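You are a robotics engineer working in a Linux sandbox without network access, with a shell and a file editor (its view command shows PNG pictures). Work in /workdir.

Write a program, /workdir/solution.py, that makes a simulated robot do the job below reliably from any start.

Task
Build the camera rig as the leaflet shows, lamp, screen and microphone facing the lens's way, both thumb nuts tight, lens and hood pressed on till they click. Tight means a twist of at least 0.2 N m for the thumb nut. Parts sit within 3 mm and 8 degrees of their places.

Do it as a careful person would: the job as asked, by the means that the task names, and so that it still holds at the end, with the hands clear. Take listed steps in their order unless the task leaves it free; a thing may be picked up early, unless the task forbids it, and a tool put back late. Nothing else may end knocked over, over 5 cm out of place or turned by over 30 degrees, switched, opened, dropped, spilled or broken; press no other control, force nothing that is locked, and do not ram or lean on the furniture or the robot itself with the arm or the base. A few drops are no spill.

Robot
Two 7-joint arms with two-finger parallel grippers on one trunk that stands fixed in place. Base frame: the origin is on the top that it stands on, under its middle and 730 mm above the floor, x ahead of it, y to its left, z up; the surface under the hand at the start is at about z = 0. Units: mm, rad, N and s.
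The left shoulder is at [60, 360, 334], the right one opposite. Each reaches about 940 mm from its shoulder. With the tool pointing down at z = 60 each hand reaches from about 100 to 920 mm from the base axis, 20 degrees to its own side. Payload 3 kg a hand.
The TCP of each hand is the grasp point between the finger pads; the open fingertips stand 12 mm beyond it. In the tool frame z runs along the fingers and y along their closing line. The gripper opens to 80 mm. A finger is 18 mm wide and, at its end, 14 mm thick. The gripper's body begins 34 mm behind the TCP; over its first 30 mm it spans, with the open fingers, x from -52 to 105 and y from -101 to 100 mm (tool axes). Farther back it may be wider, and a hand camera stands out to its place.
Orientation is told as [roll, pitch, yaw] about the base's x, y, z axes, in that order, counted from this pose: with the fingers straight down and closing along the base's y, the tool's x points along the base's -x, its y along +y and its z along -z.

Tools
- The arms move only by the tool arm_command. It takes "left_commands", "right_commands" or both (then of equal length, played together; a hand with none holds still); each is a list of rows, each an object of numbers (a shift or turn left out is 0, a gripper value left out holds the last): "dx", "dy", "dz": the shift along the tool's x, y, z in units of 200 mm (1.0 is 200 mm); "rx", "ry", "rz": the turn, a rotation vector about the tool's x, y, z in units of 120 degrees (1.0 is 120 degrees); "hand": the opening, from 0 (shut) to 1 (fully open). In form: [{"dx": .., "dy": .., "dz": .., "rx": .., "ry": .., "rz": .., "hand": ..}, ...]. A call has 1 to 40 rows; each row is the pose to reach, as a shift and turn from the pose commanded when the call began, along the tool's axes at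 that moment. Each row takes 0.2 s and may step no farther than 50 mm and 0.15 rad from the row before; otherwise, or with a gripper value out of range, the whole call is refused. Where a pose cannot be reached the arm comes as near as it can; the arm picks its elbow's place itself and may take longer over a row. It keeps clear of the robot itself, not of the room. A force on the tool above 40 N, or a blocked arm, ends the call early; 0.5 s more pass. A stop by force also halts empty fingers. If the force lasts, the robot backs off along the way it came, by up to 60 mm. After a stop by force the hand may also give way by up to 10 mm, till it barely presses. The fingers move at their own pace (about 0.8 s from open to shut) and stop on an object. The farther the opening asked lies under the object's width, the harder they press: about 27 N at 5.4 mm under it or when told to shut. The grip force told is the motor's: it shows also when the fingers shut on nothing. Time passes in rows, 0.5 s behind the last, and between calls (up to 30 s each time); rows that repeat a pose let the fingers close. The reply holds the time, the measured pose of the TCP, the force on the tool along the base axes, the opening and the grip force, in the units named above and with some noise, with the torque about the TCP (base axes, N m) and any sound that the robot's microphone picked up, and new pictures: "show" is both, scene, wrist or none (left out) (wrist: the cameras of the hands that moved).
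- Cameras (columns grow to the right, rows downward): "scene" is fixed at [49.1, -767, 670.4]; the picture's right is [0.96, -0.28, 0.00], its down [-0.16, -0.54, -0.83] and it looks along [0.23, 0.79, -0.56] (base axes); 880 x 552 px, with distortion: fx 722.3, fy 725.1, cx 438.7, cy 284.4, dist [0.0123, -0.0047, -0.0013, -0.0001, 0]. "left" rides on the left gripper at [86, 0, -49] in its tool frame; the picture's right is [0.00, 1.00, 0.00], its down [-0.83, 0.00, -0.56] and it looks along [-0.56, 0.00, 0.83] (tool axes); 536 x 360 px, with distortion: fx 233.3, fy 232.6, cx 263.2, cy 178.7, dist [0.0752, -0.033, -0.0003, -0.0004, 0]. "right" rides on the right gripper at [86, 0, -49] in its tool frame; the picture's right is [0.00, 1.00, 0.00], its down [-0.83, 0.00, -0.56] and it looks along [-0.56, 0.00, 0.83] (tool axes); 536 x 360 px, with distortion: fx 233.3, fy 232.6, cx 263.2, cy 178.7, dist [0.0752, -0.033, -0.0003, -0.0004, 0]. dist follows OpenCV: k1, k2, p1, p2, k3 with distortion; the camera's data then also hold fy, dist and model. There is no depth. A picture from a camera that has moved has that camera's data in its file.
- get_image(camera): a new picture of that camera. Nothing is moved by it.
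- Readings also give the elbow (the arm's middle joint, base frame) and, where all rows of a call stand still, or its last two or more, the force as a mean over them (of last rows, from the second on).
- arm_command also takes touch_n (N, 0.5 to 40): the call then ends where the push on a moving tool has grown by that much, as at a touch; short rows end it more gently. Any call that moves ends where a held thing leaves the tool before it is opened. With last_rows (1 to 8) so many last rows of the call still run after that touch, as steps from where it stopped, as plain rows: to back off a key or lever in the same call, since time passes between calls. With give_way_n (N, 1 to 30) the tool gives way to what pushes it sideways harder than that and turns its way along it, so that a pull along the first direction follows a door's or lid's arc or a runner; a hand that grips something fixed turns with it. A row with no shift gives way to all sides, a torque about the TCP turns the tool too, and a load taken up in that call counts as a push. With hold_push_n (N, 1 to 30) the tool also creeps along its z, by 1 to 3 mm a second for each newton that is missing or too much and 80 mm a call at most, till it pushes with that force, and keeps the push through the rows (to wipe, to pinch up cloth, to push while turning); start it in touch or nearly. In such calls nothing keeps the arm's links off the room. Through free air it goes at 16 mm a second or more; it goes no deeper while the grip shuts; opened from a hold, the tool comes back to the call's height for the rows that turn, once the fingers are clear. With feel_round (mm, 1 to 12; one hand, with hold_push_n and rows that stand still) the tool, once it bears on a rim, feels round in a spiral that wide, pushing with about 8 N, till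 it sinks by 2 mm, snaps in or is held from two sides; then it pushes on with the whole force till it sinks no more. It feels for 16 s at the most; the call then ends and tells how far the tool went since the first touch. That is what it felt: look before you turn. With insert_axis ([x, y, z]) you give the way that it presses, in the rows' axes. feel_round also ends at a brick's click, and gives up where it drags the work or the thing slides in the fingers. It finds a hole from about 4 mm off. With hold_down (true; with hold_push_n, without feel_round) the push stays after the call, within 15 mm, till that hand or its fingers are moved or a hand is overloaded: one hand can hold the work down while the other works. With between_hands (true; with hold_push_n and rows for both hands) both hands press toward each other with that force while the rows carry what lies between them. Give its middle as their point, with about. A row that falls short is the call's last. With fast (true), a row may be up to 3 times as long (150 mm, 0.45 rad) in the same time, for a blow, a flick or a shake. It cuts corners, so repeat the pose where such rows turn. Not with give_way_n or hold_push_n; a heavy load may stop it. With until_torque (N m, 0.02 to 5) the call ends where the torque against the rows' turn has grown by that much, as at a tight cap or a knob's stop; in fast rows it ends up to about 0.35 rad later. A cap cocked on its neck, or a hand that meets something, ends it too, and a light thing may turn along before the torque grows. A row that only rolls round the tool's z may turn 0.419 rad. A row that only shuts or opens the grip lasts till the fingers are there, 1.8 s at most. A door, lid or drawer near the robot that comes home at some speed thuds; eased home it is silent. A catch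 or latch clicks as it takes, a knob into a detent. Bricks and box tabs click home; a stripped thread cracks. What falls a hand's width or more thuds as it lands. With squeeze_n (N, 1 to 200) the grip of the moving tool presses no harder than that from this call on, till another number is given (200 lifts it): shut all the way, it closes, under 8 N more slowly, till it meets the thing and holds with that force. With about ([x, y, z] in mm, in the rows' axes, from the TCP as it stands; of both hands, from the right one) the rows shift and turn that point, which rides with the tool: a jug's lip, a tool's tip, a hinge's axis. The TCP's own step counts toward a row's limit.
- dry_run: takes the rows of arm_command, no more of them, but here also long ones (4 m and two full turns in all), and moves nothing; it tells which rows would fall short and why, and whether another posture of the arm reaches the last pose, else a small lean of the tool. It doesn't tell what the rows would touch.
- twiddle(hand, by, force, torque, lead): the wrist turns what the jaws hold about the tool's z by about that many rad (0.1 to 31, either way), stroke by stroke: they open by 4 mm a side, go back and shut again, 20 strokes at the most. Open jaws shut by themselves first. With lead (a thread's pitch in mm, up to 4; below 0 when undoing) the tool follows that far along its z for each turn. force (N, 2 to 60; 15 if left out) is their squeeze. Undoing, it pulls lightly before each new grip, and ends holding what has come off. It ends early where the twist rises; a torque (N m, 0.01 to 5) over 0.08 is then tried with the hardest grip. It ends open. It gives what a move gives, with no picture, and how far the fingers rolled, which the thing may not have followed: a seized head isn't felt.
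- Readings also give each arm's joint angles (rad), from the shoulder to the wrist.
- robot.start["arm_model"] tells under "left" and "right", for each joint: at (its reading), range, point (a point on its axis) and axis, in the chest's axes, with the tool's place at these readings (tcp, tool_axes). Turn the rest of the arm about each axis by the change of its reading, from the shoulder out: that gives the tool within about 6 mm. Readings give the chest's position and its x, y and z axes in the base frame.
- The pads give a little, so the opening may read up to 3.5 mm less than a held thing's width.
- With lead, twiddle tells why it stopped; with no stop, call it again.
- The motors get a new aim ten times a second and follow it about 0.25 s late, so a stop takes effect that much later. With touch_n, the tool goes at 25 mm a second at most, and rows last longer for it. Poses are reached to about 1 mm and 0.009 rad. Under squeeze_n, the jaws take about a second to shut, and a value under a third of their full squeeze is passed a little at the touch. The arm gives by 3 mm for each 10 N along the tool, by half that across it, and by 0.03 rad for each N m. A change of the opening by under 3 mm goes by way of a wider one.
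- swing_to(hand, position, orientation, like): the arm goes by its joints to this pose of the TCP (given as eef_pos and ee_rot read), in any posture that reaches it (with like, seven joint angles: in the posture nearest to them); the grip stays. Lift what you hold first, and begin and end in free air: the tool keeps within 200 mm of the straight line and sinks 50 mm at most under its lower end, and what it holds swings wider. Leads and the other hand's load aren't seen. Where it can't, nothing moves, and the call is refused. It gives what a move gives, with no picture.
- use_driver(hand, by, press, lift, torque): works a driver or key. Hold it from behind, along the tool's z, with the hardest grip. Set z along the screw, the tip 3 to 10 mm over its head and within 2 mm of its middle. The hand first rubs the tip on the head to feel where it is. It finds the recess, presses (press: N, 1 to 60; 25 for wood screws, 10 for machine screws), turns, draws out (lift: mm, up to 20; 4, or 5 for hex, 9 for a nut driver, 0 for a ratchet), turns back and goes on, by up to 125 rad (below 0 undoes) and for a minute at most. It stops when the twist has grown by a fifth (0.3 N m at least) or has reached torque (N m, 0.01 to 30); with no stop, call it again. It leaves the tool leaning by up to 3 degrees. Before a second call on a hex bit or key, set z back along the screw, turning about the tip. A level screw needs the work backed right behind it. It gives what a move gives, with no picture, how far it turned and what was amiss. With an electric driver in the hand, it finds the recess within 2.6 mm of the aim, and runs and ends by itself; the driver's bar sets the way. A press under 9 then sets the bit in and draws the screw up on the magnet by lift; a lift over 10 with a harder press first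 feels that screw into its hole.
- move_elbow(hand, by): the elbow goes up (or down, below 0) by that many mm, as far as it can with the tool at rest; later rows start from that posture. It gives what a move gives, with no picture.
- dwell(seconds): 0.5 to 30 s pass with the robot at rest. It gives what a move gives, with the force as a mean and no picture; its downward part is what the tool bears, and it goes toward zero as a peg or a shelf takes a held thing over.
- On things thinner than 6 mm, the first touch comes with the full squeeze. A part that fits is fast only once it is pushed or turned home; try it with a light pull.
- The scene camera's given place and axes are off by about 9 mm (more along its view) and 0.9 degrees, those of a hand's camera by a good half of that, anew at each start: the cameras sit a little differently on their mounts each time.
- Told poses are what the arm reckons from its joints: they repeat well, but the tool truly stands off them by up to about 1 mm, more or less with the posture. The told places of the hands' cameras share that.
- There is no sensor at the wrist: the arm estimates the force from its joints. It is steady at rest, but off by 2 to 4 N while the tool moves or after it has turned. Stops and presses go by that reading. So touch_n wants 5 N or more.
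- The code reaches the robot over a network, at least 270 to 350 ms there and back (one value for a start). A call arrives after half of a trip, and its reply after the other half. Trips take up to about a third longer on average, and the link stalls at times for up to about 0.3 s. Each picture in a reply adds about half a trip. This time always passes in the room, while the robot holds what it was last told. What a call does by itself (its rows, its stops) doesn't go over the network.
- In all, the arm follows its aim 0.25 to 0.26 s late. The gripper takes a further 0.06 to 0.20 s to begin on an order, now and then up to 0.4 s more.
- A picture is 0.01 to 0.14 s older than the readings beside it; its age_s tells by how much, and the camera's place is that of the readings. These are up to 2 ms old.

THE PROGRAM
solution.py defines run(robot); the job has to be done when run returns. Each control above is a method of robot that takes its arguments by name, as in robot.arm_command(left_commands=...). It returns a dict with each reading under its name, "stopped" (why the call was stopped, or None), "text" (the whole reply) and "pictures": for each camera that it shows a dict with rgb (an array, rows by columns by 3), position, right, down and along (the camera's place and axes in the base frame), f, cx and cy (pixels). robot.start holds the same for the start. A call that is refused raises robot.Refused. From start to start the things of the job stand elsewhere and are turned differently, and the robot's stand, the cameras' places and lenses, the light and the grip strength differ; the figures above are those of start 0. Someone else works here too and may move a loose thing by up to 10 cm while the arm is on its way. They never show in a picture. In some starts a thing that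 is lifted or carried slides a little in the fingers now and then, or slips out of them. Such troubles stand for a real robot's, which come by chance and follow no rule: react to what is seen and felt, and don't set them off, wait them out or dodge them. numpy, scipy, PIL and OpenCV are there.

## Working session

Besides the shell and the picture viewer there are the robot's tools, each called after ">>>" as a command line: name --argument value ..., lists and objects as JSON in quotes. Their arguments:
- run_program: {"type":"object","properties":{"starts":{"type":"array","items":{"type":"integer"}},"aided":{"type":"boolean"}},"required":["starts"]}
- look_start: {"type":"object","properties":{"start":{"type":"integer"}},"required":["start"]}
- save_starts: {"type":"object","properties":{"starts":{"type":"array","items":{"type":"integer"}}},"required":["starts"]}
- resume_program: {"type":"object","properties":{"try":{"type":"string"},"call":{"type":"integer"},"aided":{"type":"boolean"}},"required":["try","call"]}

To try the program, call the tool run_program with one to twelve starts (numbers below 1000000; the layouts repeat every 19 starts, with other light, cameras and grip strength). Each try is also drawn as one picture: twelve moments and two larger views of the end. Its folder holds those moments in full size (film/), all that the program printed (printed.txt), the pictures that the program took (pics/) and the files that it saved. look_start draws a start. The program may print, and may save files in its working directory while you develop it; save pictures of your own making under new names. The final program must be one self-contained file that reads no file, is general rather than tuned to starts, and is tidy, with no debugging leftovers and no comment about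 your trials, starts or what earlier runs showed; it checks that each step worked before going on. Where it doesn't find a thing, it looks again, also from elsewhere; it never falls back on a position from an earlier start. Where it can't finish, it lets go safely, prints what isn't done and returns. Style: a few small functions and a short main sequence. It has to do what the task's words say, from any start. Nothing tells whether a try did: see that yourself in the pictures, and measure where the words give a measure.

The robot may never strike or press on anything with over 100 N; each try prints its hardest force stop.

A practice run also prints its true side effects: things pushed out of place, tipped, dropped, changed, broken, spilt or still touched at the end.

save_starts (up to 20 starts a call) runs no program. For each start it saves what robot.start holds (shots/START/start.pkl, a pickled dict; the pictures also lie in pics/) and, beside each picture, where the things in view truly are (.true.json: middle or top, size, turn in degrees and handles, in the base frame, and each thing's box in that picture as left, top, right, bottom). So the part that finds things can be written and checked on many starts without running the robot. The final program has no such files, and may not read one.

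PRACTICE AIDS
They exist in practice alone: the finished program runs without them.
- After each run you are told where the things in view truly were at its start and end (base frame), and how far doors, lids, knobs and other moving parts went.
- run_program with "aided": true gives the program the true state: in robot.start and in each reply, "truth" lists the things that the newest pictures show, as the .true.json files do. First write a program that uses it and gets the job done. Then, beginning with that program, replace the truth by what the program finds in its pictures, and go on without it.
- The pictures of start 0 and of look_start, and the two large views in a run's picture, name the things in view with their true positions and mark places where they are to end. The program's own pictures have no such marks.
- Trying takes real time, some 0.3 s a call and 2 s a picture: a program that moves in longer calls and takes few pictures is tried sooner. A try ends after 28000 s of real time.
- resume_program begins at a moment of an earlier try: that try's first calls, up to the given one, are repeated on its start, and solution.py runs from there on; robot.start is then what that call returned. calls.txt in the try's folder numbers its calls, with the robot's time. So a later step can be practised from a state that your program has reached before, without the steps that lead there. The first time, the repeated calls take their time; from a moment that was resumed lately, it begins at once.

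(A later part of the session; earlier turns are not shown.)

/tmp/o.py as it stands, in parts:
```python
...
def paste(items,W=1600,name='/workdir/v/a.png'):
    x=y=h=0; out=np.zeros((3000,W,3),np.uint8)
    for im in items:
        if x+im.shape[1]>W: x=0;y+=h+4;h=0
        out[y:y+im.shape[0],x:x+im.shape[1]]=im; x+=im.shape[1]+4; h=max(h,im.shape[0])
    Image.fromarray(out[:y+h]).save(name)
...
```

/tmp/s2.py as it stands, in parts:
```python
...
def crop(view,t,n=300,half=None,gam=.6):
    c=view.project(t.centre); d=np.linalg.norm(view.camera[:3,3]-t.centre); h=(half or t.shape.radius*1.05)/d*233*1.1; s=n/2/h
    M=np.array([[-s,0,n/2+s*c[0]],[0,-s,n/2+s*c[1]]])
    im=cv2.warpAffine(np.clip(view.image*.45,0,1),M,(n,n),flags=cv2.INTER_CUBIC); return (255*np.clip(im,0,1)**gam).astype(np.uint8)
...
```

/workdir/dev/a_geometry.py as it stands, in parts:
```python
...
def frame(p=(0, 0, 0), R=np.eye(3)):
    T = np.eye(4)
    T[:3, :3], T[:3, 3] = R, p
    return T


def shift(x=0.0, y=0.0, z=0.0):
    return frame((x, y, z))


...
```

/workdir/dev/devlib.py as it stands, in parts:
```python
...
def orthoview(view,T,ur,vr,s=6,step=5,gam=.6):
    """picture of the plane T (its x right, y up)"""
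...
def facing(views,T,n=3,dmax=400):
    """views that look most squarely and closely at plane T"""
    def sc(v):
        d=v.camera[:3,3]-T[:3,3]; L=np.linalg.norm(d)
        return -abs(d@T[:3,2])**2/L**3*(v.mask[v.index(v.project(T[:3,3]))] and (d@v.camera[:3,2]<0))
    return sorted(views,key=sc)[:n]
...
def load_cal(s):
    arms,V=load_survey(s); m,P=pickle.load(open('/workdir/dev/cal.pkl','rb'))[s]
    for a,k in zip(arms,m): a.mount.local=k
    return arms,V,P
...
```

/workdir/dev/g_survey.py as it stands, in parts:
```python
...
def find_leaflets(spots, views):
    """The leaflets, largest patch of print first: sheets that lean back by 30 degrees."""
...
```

```bash
cd /workdir; cat dev/h_find.py dev/devlib.py dev/survey0.py; cat /tmp/f1.py
```

```text
from f_parts import *
# ---------------------------------------------------------------- finding the parts

CELL = 4.0


def some(rows, count):
    return rows[RNG.permutation(len(rows))[:count]]


def upper_skin(shape, pose):
    return shape.skin[(shape.skin[:, 6] != UNSURE[1]) & (shape.skin[:, 3:6] @ pose[2, :3] > -0.3)]


def unexplained(view, things):
    """Which pixels of a view show none of the things."""
    mask = view.mask.astype(np.uint8)
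    for thing in things:
        for solid in thing.shape.solids:
            c = apply(inv(view.camera) @ thing.pose, solid.hull)
            if c[:, 2].min() > 5:
                cv2.fillConvexPoly(mask, cv2.convexHull(np.rint(view.pixels(c)).astype(np.int32)), 0)
    return mask > 0


class Votes:
    """For each cell of the space over a part of the table, the share of the views that show each colour there."""

    def __init__(self, views, known, low, high):
        self.axes = [np.arange(a, b, CELL) for a, b in zip((*low, 0), (*high, 95))]
        self.size = np.array([len(axis) for axis in self.axes])
        self.cells = grid(*self.axes).astype(np.float32).reshape(-1, self.size[2], 3)
        total, self.count = np.zeros((*self.cells.shape[:2], len(COLOURS)), np.uint16), np.zeros(self.cells.shape[:2], np.uint8)
        for view in views:
            mask = unexplained(view, known)
            looks = [view.bare] + [likeness(view.tones, tones(0.85 * colour)) for colour in COLOURS[1:]]
            near = np.flatnonzero(view.mask[view.index(view.project(self.cells[:, ::8]))].any(1))
            at = view.index(view.project(self.cells[near]))
            total[near] += np.stack([(255 * look * mask).astype(np.uint8) for look in looks], -1)[at]
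            self.count[near] += mask[at]
        self.planes = (total / (255 * (self.count[..., None] + np.float32(0.5)))).T.copy()

    def poses(self, shape, rest, yaws, others, most=900):
        """The poses that the votes favour: the shape's colours within it, the bare table round it."""
        low = lambda rows: rows[rows[:, 2] < self.axes[2][-1]]
        skin = upper_skin(shape, rest)
        skin = some(low(np.c_[apply(rest, skin[:, :3] - 1.5 * skin[:, 3:6]), skin[:, 6]]), 50)
        edges = apply(rest, shape.main_edges[shape.main_edges[:, 13] == 0, :3])
        edges = some(low(edges[edges[:, 2] > 3]), 40)
        ways, outline = shape.solids[0].ring(16, 6), apply(rest, shape.points)
        rim = outline[(outline @ ways.T).argmax(0)] + 9 * ways
        rim[:, 2] = outline[:, 2].mean()
        samples = np.vstack([skin, np.c_[np.vstack([edges, rim]), np.zeros(len(edges) + len(rim))]])
        weights = np.concatenate([np.full(len(rows), weight / len(rows), np.float32) for rows, weight in ((skin, 1), (edges, -1), (rim, 0.5))])
        middle = int(np.clip(apply(rest, shape.centre)[2] / CELL, 1, 4))
        busy = ((self.planes[0, middle] < 0.6) & (self.count[:, middle] > 0)).reshape(self.size[:2])
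        columns = np.flatnonzero(ndimage.binary_dilation(busy, iterations=3))
        for other in others:
            columns = columns[other.shape.depth(apply(inv(other.pose), self.cells[columns, 2])) > 5]
        strides = np.array([self.size[1], 1, self.size[0] * self.size[1]])
        turns = np.array([turn(Z, yaw) for yaw in yaws])
        offsets = np.rint(apply(turns, samples[:, :3]) / CELL).astype(int) @ strides + samples[:, 3].astype(int) * self.size.prod()
        score = lambda rows: np.array([weights @ self.planes.take(row[:, None] + columns, mode='clip') for row in rows])
        columns = np.sort(columns[np.argsort(-score(offsets[::4]).max(0))[:1500]])
        scores = score(offsets)
        k, column = np.unravel_index(np.argsort(-np.ravel(scores))[:most], (len(yaws), len(columns)))
        return moved(np.array([turn(Z, yaw) @ rest for yaw in yaws])[k], self.cells[columns[column], 0])


def pose_scores(shape, poses, views, masks):
    """How well edges and colours bear out the shape at each pose."""
    edges, skin = some(shape.main_edges, 70), some(upper_skin(shape, poses[0]), 50)
    expected = tones(shaded(skin[:, 6].astype(int), skin[:, 3:6] @ poses[0, :3, :3].T))
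    sums = np.zeros((4, len(poses)))
    for view, mask in zip(views, masks):
        near = np.flatnonzero(view.mask[view.index(view.project(apply(poses, shape.centre[None])[:, 0]))])
        T, seen = inv(view.camera) @ poses[near], np.where(mask, 1, 0.25) * view.mask
        eye = inv(T)[:, None, :3, 3]
        points, tangent, shown = facing_edges(edges, eye)
        pixels = view.pixels(apply(T, points))
        way, at = unit(view.pixels(apply(T, points + tangent)) - pixels), view.index(pixels)
        slant = view.slant[at]
        agree = slant[..., 0] * (way[..., 0] ** 2 - way[..., 1] ** 2) + 2 * slant[..., 1] * way[..., 0] * way[..., 1]
        sums[:2, near] += [(agree * shown * mask[at]).sum(1), (shown * seen[at]).sum(1)]
        at, shown = view.index(view.pixels(apply(T, skin[:, :3]))), (unit(eye - skin[:, :3]) * skin[:, 3:6]).sum(-1) > 0.15
        like = likeness(view.tones[at], expected) - 0.5 * view.bare[at] * (skin[:, 6] != UNSURE[0])
        sums[2:, near] += [(like * shown * mask[at]).sum(1), (shown * seen[at]).sum(1)]
    return sums[0] / (sums[1] + 10) + 0.6 * sums[2] / (sums[3] + 8)


def colour_match(thing, views, others):
    """How well each colour of a thing is borne out where the views should show it."""
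    skin = thing.shape.skin[thing.shape.skin[:, 6] != UNSURE[1]]
    skin = np.vstack([skin[skin[:, 6] == c][::1 + (skin[:, 6] == c).sum() // 120] for c in np.unique(skin[:, 6])])
    world, normals, colours = apply(thing.pose, skin[:, :3]), skin[:, 3:6] @ thing.pose[:3, :3].T, skin[:, 6].astype(int)
    total, count = np.zeros((2, len(COLOURS)))
    for view in views:
        eye, at = view.camera[:3, 3], view.index(view.project(world))
        t, first, _ = trace([thing, *others], eye, world - eye)
        shown = view.mask[at] & (t > 0.995) & (first == colours) & ((unit(eye - world) * normals).sum(1) > 0.2)
        total += np.bincount(colours, shown * likeness(view.tones[at], tones(shaded(colours, normals))), len(total))
        count += np.bincount(colours, shown, len(total))
    weight = np.minimum(count, 60) ** 0.5
    return (weight * total / (count + 1e-6)).sum() / (weight.sum() + 1e-6)


def showing(views, thing, most=7):
    """The nearest views that have the thing in them."""
    return sorted((v for v in views if v.mask[v.index(v.project(thing.centre))]), key=lambda v: np.linalg.norm(v.camera[:3, 3] - thing.centre))[:most]


def settle(thing, views, others, reaches=(5, 3, 2), most=120, starts=(np.eye(4),)):
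    """Fits a roughly placed thing, also turned in ways that look alike, and returns how well it is then borne out."""
    views, others, tried = showing(views, thing), [other for other in others if other is not thing], []
    for thing.local in [thing.pose @ turn(Z, yaw) @ start for yaw in LOOKALIKES.get(thing.name, (0,)) for start in starts]:
        support = fit([on_table(thing)], views, others, reaches, most)[0]
        tried.append((support + 0.6 * colour_match(thing, views, others), thing.local))
    belief, thing.local = max(tried, key=lambda t: t[0])
    return belief


def find(name, shape, rest, votes, views, others):
    """The likeliest place of a shape that lies as rest puts it: how well it is borne out, and the thing."""
    yaws = [0] if abs(rest[2, 2]) > 0.99 and name in ROUND else span(0, 360, np.clip(250 / shape.radius, 3, 12))[1:]
    poses = votes.poses(shape, rest, yaws, others)
    scores = pose_scores(shape, poses, views, [unexplained(view, others) for view in views])
    best, top = (0.0, None), scores.max()
    for _ in range(7):
        k = scores.argmax()
        if scores[k] < 0.7 * top or best[0] > 1:
            break
        thing = Thing(name, shape, poses[k])
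        best = max(best, (settle(thing, views, others), thing), key=lambda b: b[0])
        scores[np.linalg.norm(poses[:, :3, 3] - poses[k, :3, 3], axis=1) < 6] = -1
    return best


def find_clutter(views, known, low, high):
    """Points of whatever else stands on the table: cells that hardly any view shows as plain ground."""
    axes = [np.arange(a, b, CELL) for a, b in zip((*low, 6), (*high, 130))]
    cells = grid(*axes).astype(np.float32).reshape(-1, len(axes[2]), 3)
    busy, plain = np.zeros((2, *cells.shape[:2]), np.uint8)
    for view in views:
        mask = ndimage.binary_erosion(unexplained(view, known), iterations=4)
        near = np.flatnonzero(view.mask[view.index(view.project(cells[:, ::8]))].any(1))
        at = view.index(view.project(cells[near]))
        busy[near] += (mask & ~view.plain)[at]
        plain[near] += (view.mask & view.plain & unexplained(view, known))[at]
    solid = (busy >= 3 + 4 * plain.astype(int)).reshape([len(axis) for axis in axes])
    labels, _ = ndimage.label(solid, np.ones((3, 3, 3)))
    solid &= np.isin(labels, labels[..., :4]) & (np.bincount(labels.ravel()) > 40)[labels]
    return cells.reshape(-1, 3)[(solid & ~ndimage.binary_erosion(solid)).ravel()]
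import sys; sys.path.insert(0,'/workdir/dev')
from e_vision import *
import b_shapes, pickle, time, glob, json
from PIL import Image
class FakeArm:
    def __init__(s,side,mount=CAMERA_MOUNT): s.side=side; s.mount=Mount(); s.mount.local=mount; s.opening=80
def mkview(arm,pic,pose,opening=80,hidden=np.zeros((0,4))):
    arm.pose=pose if isinstance(pose,np.ndarray) else frame(*pose); arm.opening=opening
    v=View(pic,arm,hidden); v.rgb=pic['rgb']; return v
def overlay(view,things,others=(),target=None,half=None,n=300,reach=2,gam=.6):
    c=view.project(things[0].centre if target is None else np.array(target,float))
    if half is None: half=things[0].shape.radius*1.05
    d=np.linalg.norm(view.camera[:3,3]-(things[0].centre if target is None else target)); h=half/d*233*1.1; s=n/2/h
    M=np.array([[-s,0,n/2+s*c[0]],[0,-s,n/2+s*c[1]]])
    im=cv2.warpAffine(np.clip(view.image*.45,0,1),M,(n,n),flags=cv2.INTER_CUBIC); im=(255*np.clip(im,0,1)**gam).astype(np.uint8)
    for t in things:
        m=Match(view,t,list({*others,*things}),reach,2000)
        for p,o,w in zip(m.pixels,m.offsets,m.weights/np.maximum(m.expected,1e-6)):
            q=M@np.r_[p,1]
            cv2.circle(im,(int(q[0]*8),int(q[1]*8)),6,(0,255,0) if w>.3 and abs(o)<.6 else (255,255,0) if w>.3 else (255,0,255),-1,8,3)
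    return im
def sheet(ims,cols,name='/workdir/v/a.png'):
    ims=list(ims)
    while len(ims)%cols: ims.append(ims[0]*0)
    Image.fromarray(np.vstack([np.hstack(ims[i:i+cols]) for i in range(0,len(ims),cols)])).save(name)
def paramfit(build,P,thing,views,others,reaches=(4,3,2,2,1.5),spread=LYING_FREE,prior=3.):
    """fit dict of numbers P of build(**P) and the pose"""
    keys=list(P); P0=dict(P)
    for reach in reaches:
        thing.shape=build(**P); ms=[m for m in (Match(v,thing,list({*others,thing}),reach,3000) for v in views) if len(m.index)]
        alt=[]
        for k in keys:
            for e in(1e-3,-1e-3):
                s=build(**{**P,k:P[k]+e})
                if len(s.edges)==len(thing.shape.edges): alt.append((s,e)); break
            else: alt.append((thing.shape,1))
        J=[];r=[];w=[]; piv=frame(thing.centre)
        for m in ms:
            world,miss,g=m.linear(); eye=apply(inv(thing.pose),m.view.camera[:3,3])
            cols=[(((facing_edges(s.edges,eye)[0][m.index]-m.points)/e).clip(-3,3)@thing.pose[:3,:3].T*g).sum(1) for s,e in alt]
            J.append(np.c_[twist_rows(world,g,piv),np.array(cols).T.reshape(len(g),-1)]); r.append(miss); w.append(m.weights)
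        J,r,w=np.vstack(J),np.concatenate(r),np.concatenate(w); sp=np.r_[spread+1e-6,np.full(len(keys),prior)]
        x=np.zeros(len(sp)); off=np.r_[np.zeros(6),[P[k]-P0[k] for k in keys]]
        for it in range(6):
            ww=w/(1+((r-J@x)/(.45*reach))**2)**2/.36
            C=np.linalg.inv(J.T@(J*ww[:,None])+np.diag(sp**-2.)); x=C@(J.T@(r*ww)-off/sp**2)
        thing.local=thing.local@inv(thing.pose)@piv@nudge(x[:6])@inv(piv)@thing.pose
        for k,d in zip(keys,x[6:]): P[k]=float(P[k]+d)
    thing.shape=build(**P); sd=np.sqrt(np.diag(C))[6:]
    return ' '.join(f'{k}={P[k]:.2f}'+(f'(±{s:.1f})' if s>.15 else '') for k,s in zip(keys,sd))
def orthoview(view,T,ur,vr,s=6,step=5,gam=.6):
    """picture of the plane T (its x right, y up)"""
    U,W=np.meshgrid(np.arange(ur[0],ur[1],1/s),np.arange(vr[1],vr[0],-1/s))
    uv=view.project(apply(T,np.stack([U,W,0*U],-1))).astype(np.float32)
    im=(255*np.clip(cv2.remap(view.image*.45,uv[...,0],uv[...,1],cv2.INTER_CUBIC),0,1)**gam).astype(np.uint8)
    ov=im.copy()
    for a in range(-400,800,step):
        x=int((a-ur[0])*s); y=int((vr[1]-a)*s)
        cv2.line(ov,(x,0),(x,9999),(0,255,255),1); cv2.line(ov,(0,y),(9999,y),(0,255,255),1)
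    im=cv2.addWeighted(im,.85,ov,.15,0)
    for a in range(-400,800,2*step):
        x=int((a-ur[0])*s); y=int((vr[1]-a)*s)
        cv2.putText(im,str(a),(x+1,10),0,.36,(255,255,0),1); cv2.putText(im,str(a),(1,y-2),0,.36,(255,255,0),1)
    return im
def facing(views,T,n=3,dmax=400):
    """views that look most squarely and closely at plane T"""
    def sc(v):
        d=v.camera[:3,3]-T[:3,3]; L=np.linalg.norm(d)
        return -abs(d@T[:3,2])**2/L**3*(v.mask[v.index(v.project(T[:3,3]))] and (d@v.camera[:3,2]<0))
    return sorted(views,key=sc)[:n]
def load_survey(s):
    D=pickle.load(open(sorted(glob.glob(f'/workdir/runs/00[89]_start{s}/survey.pkl'))[-1],'rb'))
    arms={k:FakeArm(k) for k in('left','right')}
    return list(arms.values()),[mkview(arms[d['side']],d['pic'],d['pose'],80,d['hidden']) for d in D]
def mosaic(views,z=0,xr=(-100,850),yr=(-900,800),s=.5):
    Xs,Ys=np.meshgrid(np.arange(xr[1],xr[0],-1/s),np.arange(yr[1],yr[0],-1/s),indexing='ij'); P=np.stack([Xs,Ys,0*Xs+z],-1)
    st=[]
    for v in views:
        u=v.project(P); c=v.sample(u); c[~v.mask[v.index(u)]]=np.nan; st.append(c)
    import warnings; warnings.simplefilter('ignore')
    im=(255*np.clip(np.nan_to_num(np.nanmedian(st,0))*.5,0,1)**.8).astype(np.uint8)
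    return im,(lambda p:(int((yr[1]-p[1])*s),int((xr[1]-p[0])*s)))
def load_cal(s):
    arms,V=load_survey(s); m,P=pickle.load(open('/workdir/dev/cal.pkl','rb'))[s]
    for a,k in zip(arms,m): a.mount.local=k
    return arms,V,P
TRUE_NAMES={'rig baseplate':'baseplate','video camera':'camera','camera battery':'battery','video lamp':'lamp','amber filter':'filter','camera lens':'lens'}
TRUE_OFF={'camera':shift(0,3.5),'lamp':shift(0,3.15),'microphone':shift(0,4),'monitor':turn(Z,180),'memory card':shift(z=5),'filter':shift(z=5)}
def truth_poses(things):
    out=[]
    for t in things:
        n=TRUE_NAMES.get(t['name'],t['name']); out.append((n,shift(*t['centre'][:2])@turn(Z,t['yaw'])@TRUE_OFF.get(n,np.eye(4))))
    return out
def truth_start(s): return truth_poses(json.load(open(f'/workdir/shots/{s}/pics/000_scene.true.json'))['things'])
from e_vision import *
import pickle,time
def camera_at(p,yaw,dip):
    return shift(*p)@turn(Z,yaw)@turn(Y,dip-55.8)@TOOL_DOWN@shift(*-CAMERA_MOUNT[:3,3])
SURVEY=[((450,340,400),35,62),((410,380,400),0,85),((270,300,400),0,88),((250,80,400),-35,88),((420,-20,400),-60,75),((430,200,385),-45,50),((400,60,370),0,40),((440,-40,400),55,55),((430,130,400),85,80)]
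POST=np.array([[x,y,z] for x in(-45,0,60) for y in(-45,0,45) for z in range(0,900,15)],float)
def survey(robot):
    arms=[Arm(robot,s) for s in('left','right')]; out=[]
    for a in arms: a.move(moved(a.pose,(0,0,max(0,400-a.pose[2,3]))))
    def go(a,T):
        o=arms[1-arms.index(a)]; ob=Obstacles(POST,np.array([[0,0,1,272.],[0,-1,0,-600]]),o.spheres())
        ob.bounds=ob.bounds[:1]
        q,c=a.postures(T[None],ob,a.shape(),5)
        if not np.isfinite(c[0]): print('no posture',a.side,T[:3,3].round()); return False
        if not a.travel(q[0],ob): print('no path',a.side,T[:3,3].round()); return False
        return True
    sign={'left':1,'right':-1}
    park=lambda a: go(a,shift(330,sign[a.side]*430,480)@TOOL_DOWN)
    park(arms[1])
    for a in arms:
        s=sign[a.side]; o=arms[1-arms.index(a)]
        for (x,y,z),yaw,dip in SURVEY:
            if go(a,camera_at((x,s*y,z),s*yaw,dip)):
                out.append(dict(side=a.side,pic=robot.get_image(camera=a.side)['pictures'][a.side],pose=a.pose,q=a.q,hidden=np.vstack([o.spheres(),a.chain.trunk_balls()])))
        park(a)
    pickle.dump(out,open('survey.pkl','wb'))
import sys; sys.path.insert(0,'/workdir/dev')
from devlib import *
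from h_find import *
from g_survey import *
np.set_printoptions(precision=2,suppress=True,linewidth=170)
SH={k:Shape(*s.solids,HOLDERS[k]) if k in HOLDERS else s for k,s in SHAPES.items()}
ORDER=['baseplate','camera','release plate','filter','memory card','bridge bar','side grip','side grip','battery','power bank','shock mount','thumb nut','thumb nut','windscreen','lens','monitor','hood','lamp','microphone']
def run(s):
    arms,V,P=load_cal(s); truth=truth_start(s); t0=time.time()
    found=find_leaflets(P,V); L=found[0].pose; 
    line=[str([(t.pose[:2,3].round(),heading(t.pose).round(1).item()) for t in found])]
    votes=Votes(V,found,(40,L[1,3]-520),(L[0,3]+220,L[1,3]+500)); line.append(f'[{time.time()-t0:.0f}s]')
    todo=[(n,0) for n in ORDER]
    for n,tries in todo:
        t1=time.time(); b,t=find(n,SH[n],shift(z=5*(n in HOLDERS)),votes,V,found)
        if b<.8 and not tries: todo.append((n,1)); continue
        if t is None: line.append(n+' NONE'); continue
        found.append(t)
        g=sorted((gap(T,t.pose) for m,T in truth if m==n),key=lambda g:np.hypot(*g[:2]))
        ok='?' if not g else ''
        if g:
            d=np.hypot(*g[0][:2]); a=0 if n in ROUND else abs(g[0][5]) if n in ONE_WAY else min(abs(g[0][5]),180-abs(g[0][5]))
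            if d>2.5 or a>3: ok='?' if n=='thumb nut' and d>25 else f' BAD({d:.0f},{a:.0f})'
        if b<.85 or 'BAD' in ok: line.append(f'{n} {b:.2f}{ok}')
    print(s,round(time.time()-t0),' '.join(line),flush=True)
    pickle.dump([(t.name,t.pose) for t in found],open(f'/tmp/found{s}.pkl','wb'))
if __name__=='__main__':
    for s in map(int,sys.argv[1:]): run(s)
```

View /workdir/start0/pics/000_scene.png

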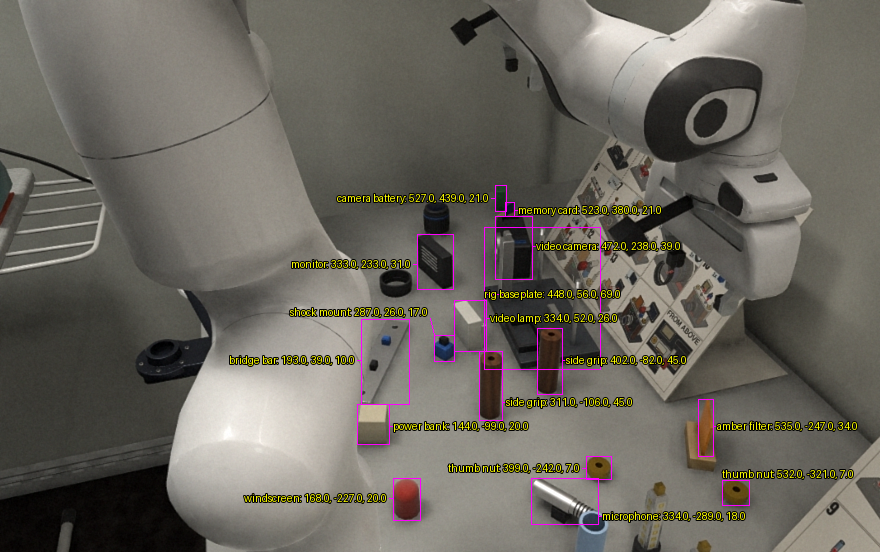

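```bash
cd /workdir; ls -la v | head -60; ls runs | tail -50; cat /tmp/b2.py
```

```text
total 16276
drwxr-xr-x 2 agent agent    4096 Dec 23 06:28 .
drwxr-xr-x 8 agent agent    4096 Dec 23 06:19 ..
-rw-r--r-- 1 agent agent 2930710 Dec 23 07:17 a.png
-rw-r--r-- 1 agent agent  252407 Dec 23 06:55 b.png
-rw-r--r-- 1 agent agent 1230360 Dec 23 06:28 c.png
-rw-r--r-- 1 agent agent 2681512 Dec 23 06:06 sc0.png
-rw-r--r-- 1 agent agent 2626202 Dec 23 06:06 sc12.png
-rw-r--r-- 1 agent agent 2006397 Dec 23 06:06 sc16.png
-rw-r--r-- 1 agent agent 2405043 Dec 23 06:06 sc4.png
-rw-r--r-- 1 agent agent 2506757 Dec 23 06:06 sc8.png
002_start1
003_start0
004_start9
005_start9
006_start9
007_start15
007_start2
008_start0
008_start1
008_start2
008_start3
008_start4
008_start5
008_start6
008_start7
008_start8
008_start9
009_start10
009_start11
009_start12
009_start13
009_start14
009_start15
009_start16
009_start17
009_start18
import sys; sys.path.insert(0,'/tmp')
from f1 import *
ims=[]
for s in map(int,sys.argv[1:]):
    arms,V,P=load_cal(s); F=[Thing(m,SH.get(m,LEAFLET),T) for m,T in pickle.load(open(f'/tmp/found{s}.pkl','rb'))]
    F=find_leaflets(P,V)+[t for t in F if t.name!='leaflet']; print(F[0].pose[:2,3],heading(F[0].pose)); L=F[0].pose; t0=time.time(); C=find_clutter(V,F,(40,L[1,3]-700),(L[0,3]+180,L[1,3]+460)); print(s,len(C),time.time()-t0)
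    im,px=mosaic(V,0,(0,760),(-800,750),.5)
    for p in C[np.argsort(C[:,2])]: cv2.circle(im,px(p),1,(255,int(255-p[2]*1.75),0),-1)
    for t in F: cv2.polylines(im,[cv2.convexHull(np.array([px(p) for p in t.points()[::3]]))],True,(0,255,0))
    ims.append(im)
sheet(ims,2)
```

```bash
cd /workdir; export OMP_NUM_THREADS=1 OPENBLAS_NUM_THREADS=1; ls runs/00[2-7]*/pics | head -60; cat > /tmp/leaf.py <<'E'
import sys; sys.path.insert(0,'/tmp')
from f1 import *
arms,V,P=load_cal(9); L=find_leaflets(P,V)[0].pose
T=L@frame(R=np.array([[0,-1,0],[0,0,1],[-1,0,0]]).T)
vs=facing(V,T@shift(0,150),2)
im=orthoview(vs[0],T,(-215,215),(0,300),3,step=1000)
Image.fromarray(im).save('/workdir/v/a.png')
E
python /tmp/leaf.py
```

```text
runs/002_start1/pics:
000_left.json
000_left.png
000_right.json
000_right.png
000_scene.json
000_scene.png

runs/003_start0/pics:
000_left.json
000_left.png
000_right.json
000_right.png
000_scene.json
000_scene.png
003_left.json
003_left.png
004_scene.json
004_scene.png

runs/004_start9/pics:
000_left.json
000_left.png
000_right.json
000_right.png
000_scene.json
000_scene.png
006_right.json
006_right.png
008_right.json
008_right.png
011_right.json
011_right.png
013_right.json
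013_right.png
016_right.json
016_right.png
018_right.json
018_right.png
035_right.json
035_right.png
039_right.json
039_right.png
043_right.json
043_right.png
046_right.json
046_right.png
050_right.json
050_right.png

runs/005_start9/pics:
000_left.json
000_left.png
000_right.json
000_right.png
000_scene.json
000_scene.png
003_right.json
003_right.png
005_right.json
```

View /workdir/v/c.png

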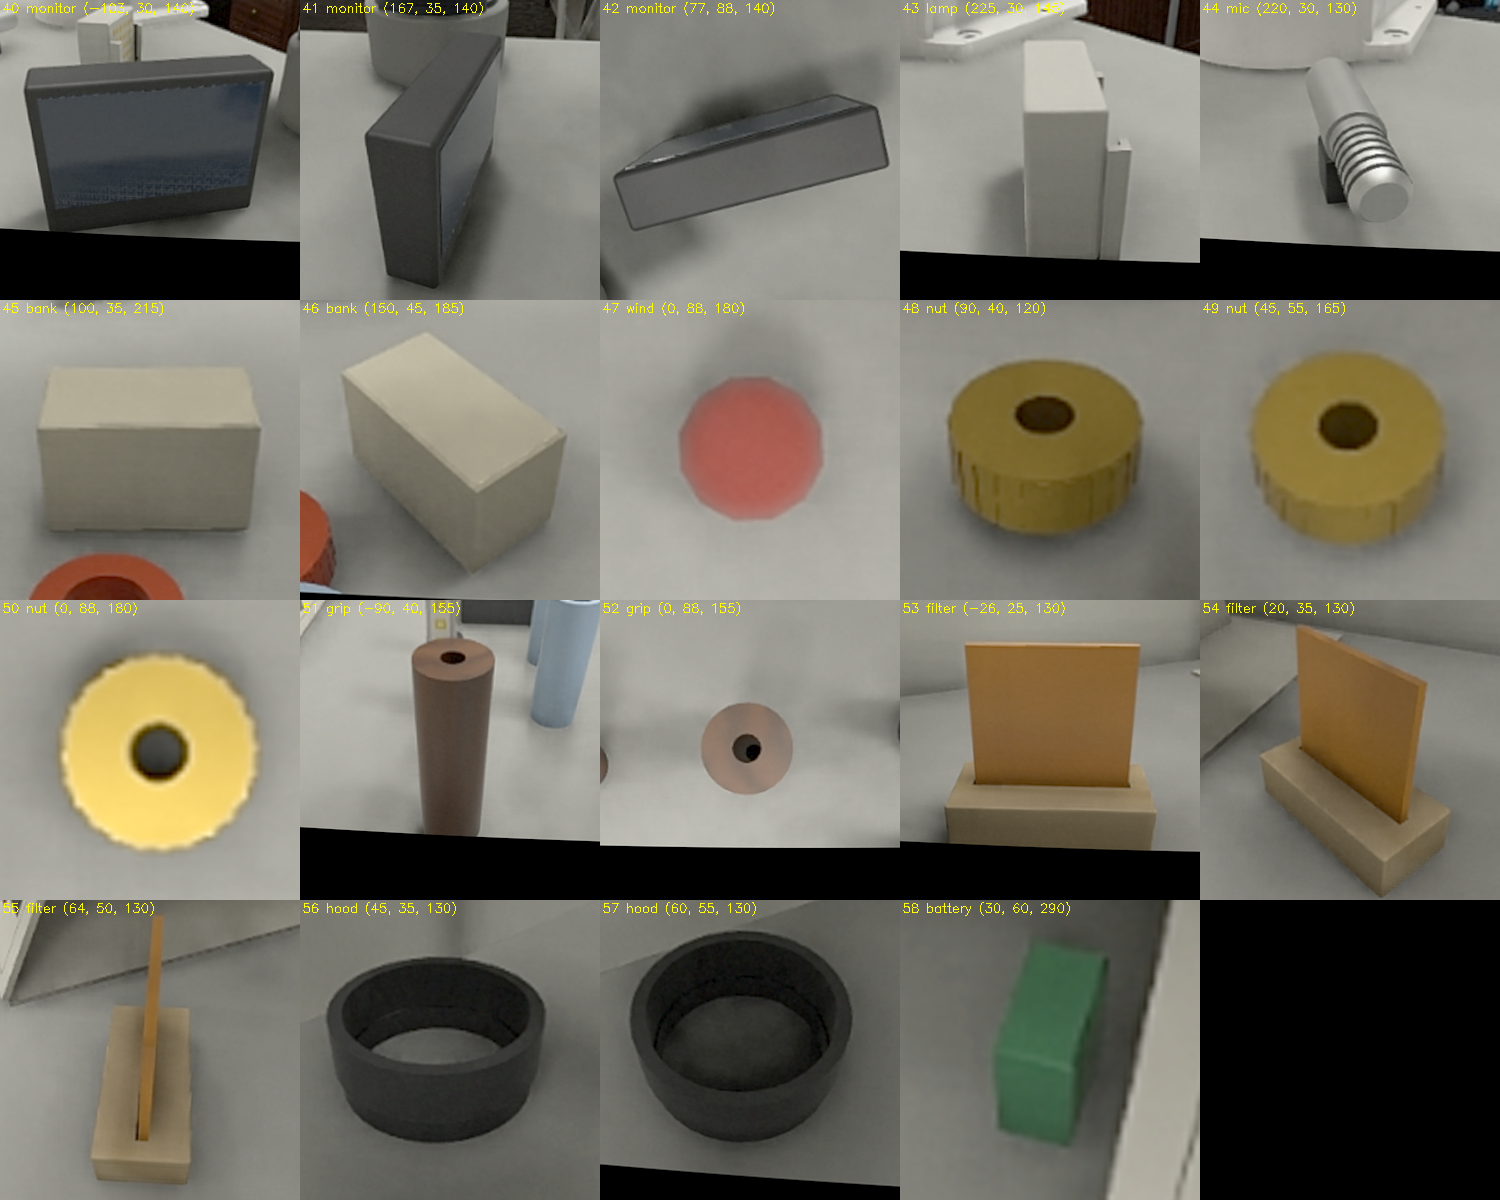

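```bash
cd /workdir; python -c "
from PIL import Image
import glob
fs=sorted(glob.glob('runs/004_start9/pics/0[0-5]*right.png'))[1:7]
ims=[Image.open(f).rotate(180).crop((100,60,436,330)).resize((672,540),Image.BICUBIC) for f in fs]
W=Image.new('RGB',(672*3,1080))
for i,m in enumerate(ims): W.paste(m,(672*(i%3),540*(i//3)))
W.save('v/b.png')
"
```

```text
(no output)
```

View /workdir/v/b.png

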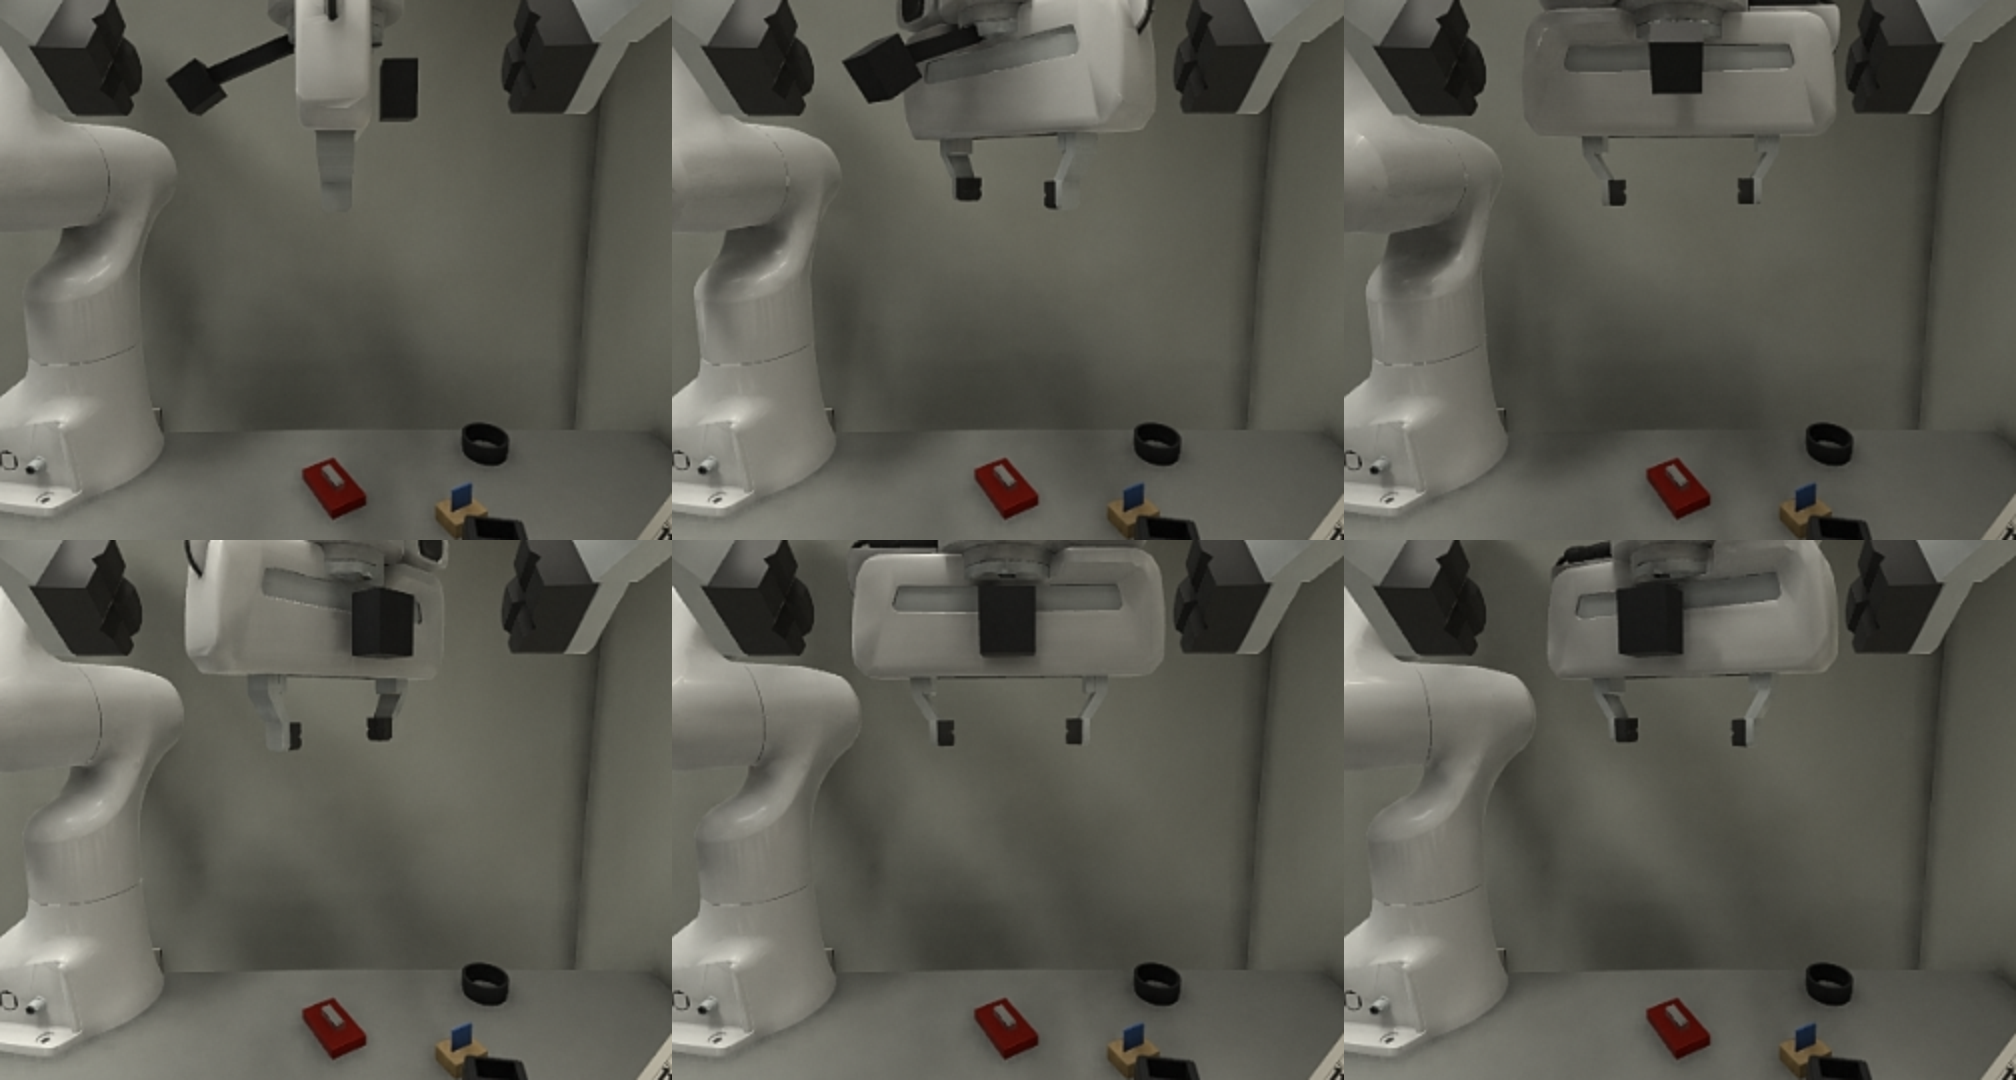

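```bash
cd /workdir; export OMP_NUM_THREADS=1; cat > /tmp/leaf.py <<'E'
import sys; sys.path.insert(0,'/workdir/dev')
from PIL import Image
import glob
fs=sorted(glob.glob('/workdir/runs/00[2-7]*/pics/*.png'))
fs=[f for f in fs if '000_' not in f and 'scene' not in f and ('004' in f.split('/')[3] or '005' in f.split('/')[3])]
print(len(fs),[f.split('/')[3][:3]+f.split('/')[-1][:3] for f in fs])
W=Image.new('RGB',(134*8,90*((len(fs)+7)//8)))
for i,f in enumerate(fs): W.paste(Image.open(f).rotate(180).resize((134,90)),(134*(i%8),90*(i//8)))
W.save('/workdir/v/b.png')
E
python /tmp/leaf.py
```

```text
31 ['004006', '004008', '004011', '004013', '004016', '004018', '004035', '004039', '004043', '004046', '004050', '005003', '005005', '005006', '005007', '005009', '005010', '005011', '005013', '005014', '005015', '005017', '005018', '005020', '005021', '005023', '005024', '005026', '005027', '005028', '005030']
```

View /workdir/v/b.png

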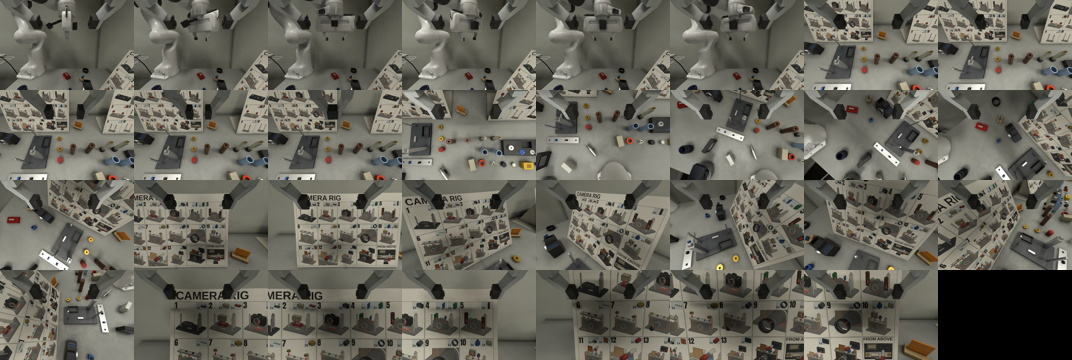

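```bash
cd /workdir; python -c "
from PIL import Image
fs=['runs/005_start9/pics/0%s_right.png'%k for k in ('23','26','27','30')]
ims=[Image.open(f).rotate(180).crop((40,70,536,360)).resize((992,580),Image.BICUBIC).point(lambda v:min(255,int(v*1.5))) for f in fs]
W=Image.new('RGB',(992*2,1160))
for i,m in enumerate(ims): W.paste(m,(992*(i%2),580*(i//2)))
W.save('v/b.png')
"
```

```text
(no output)
```

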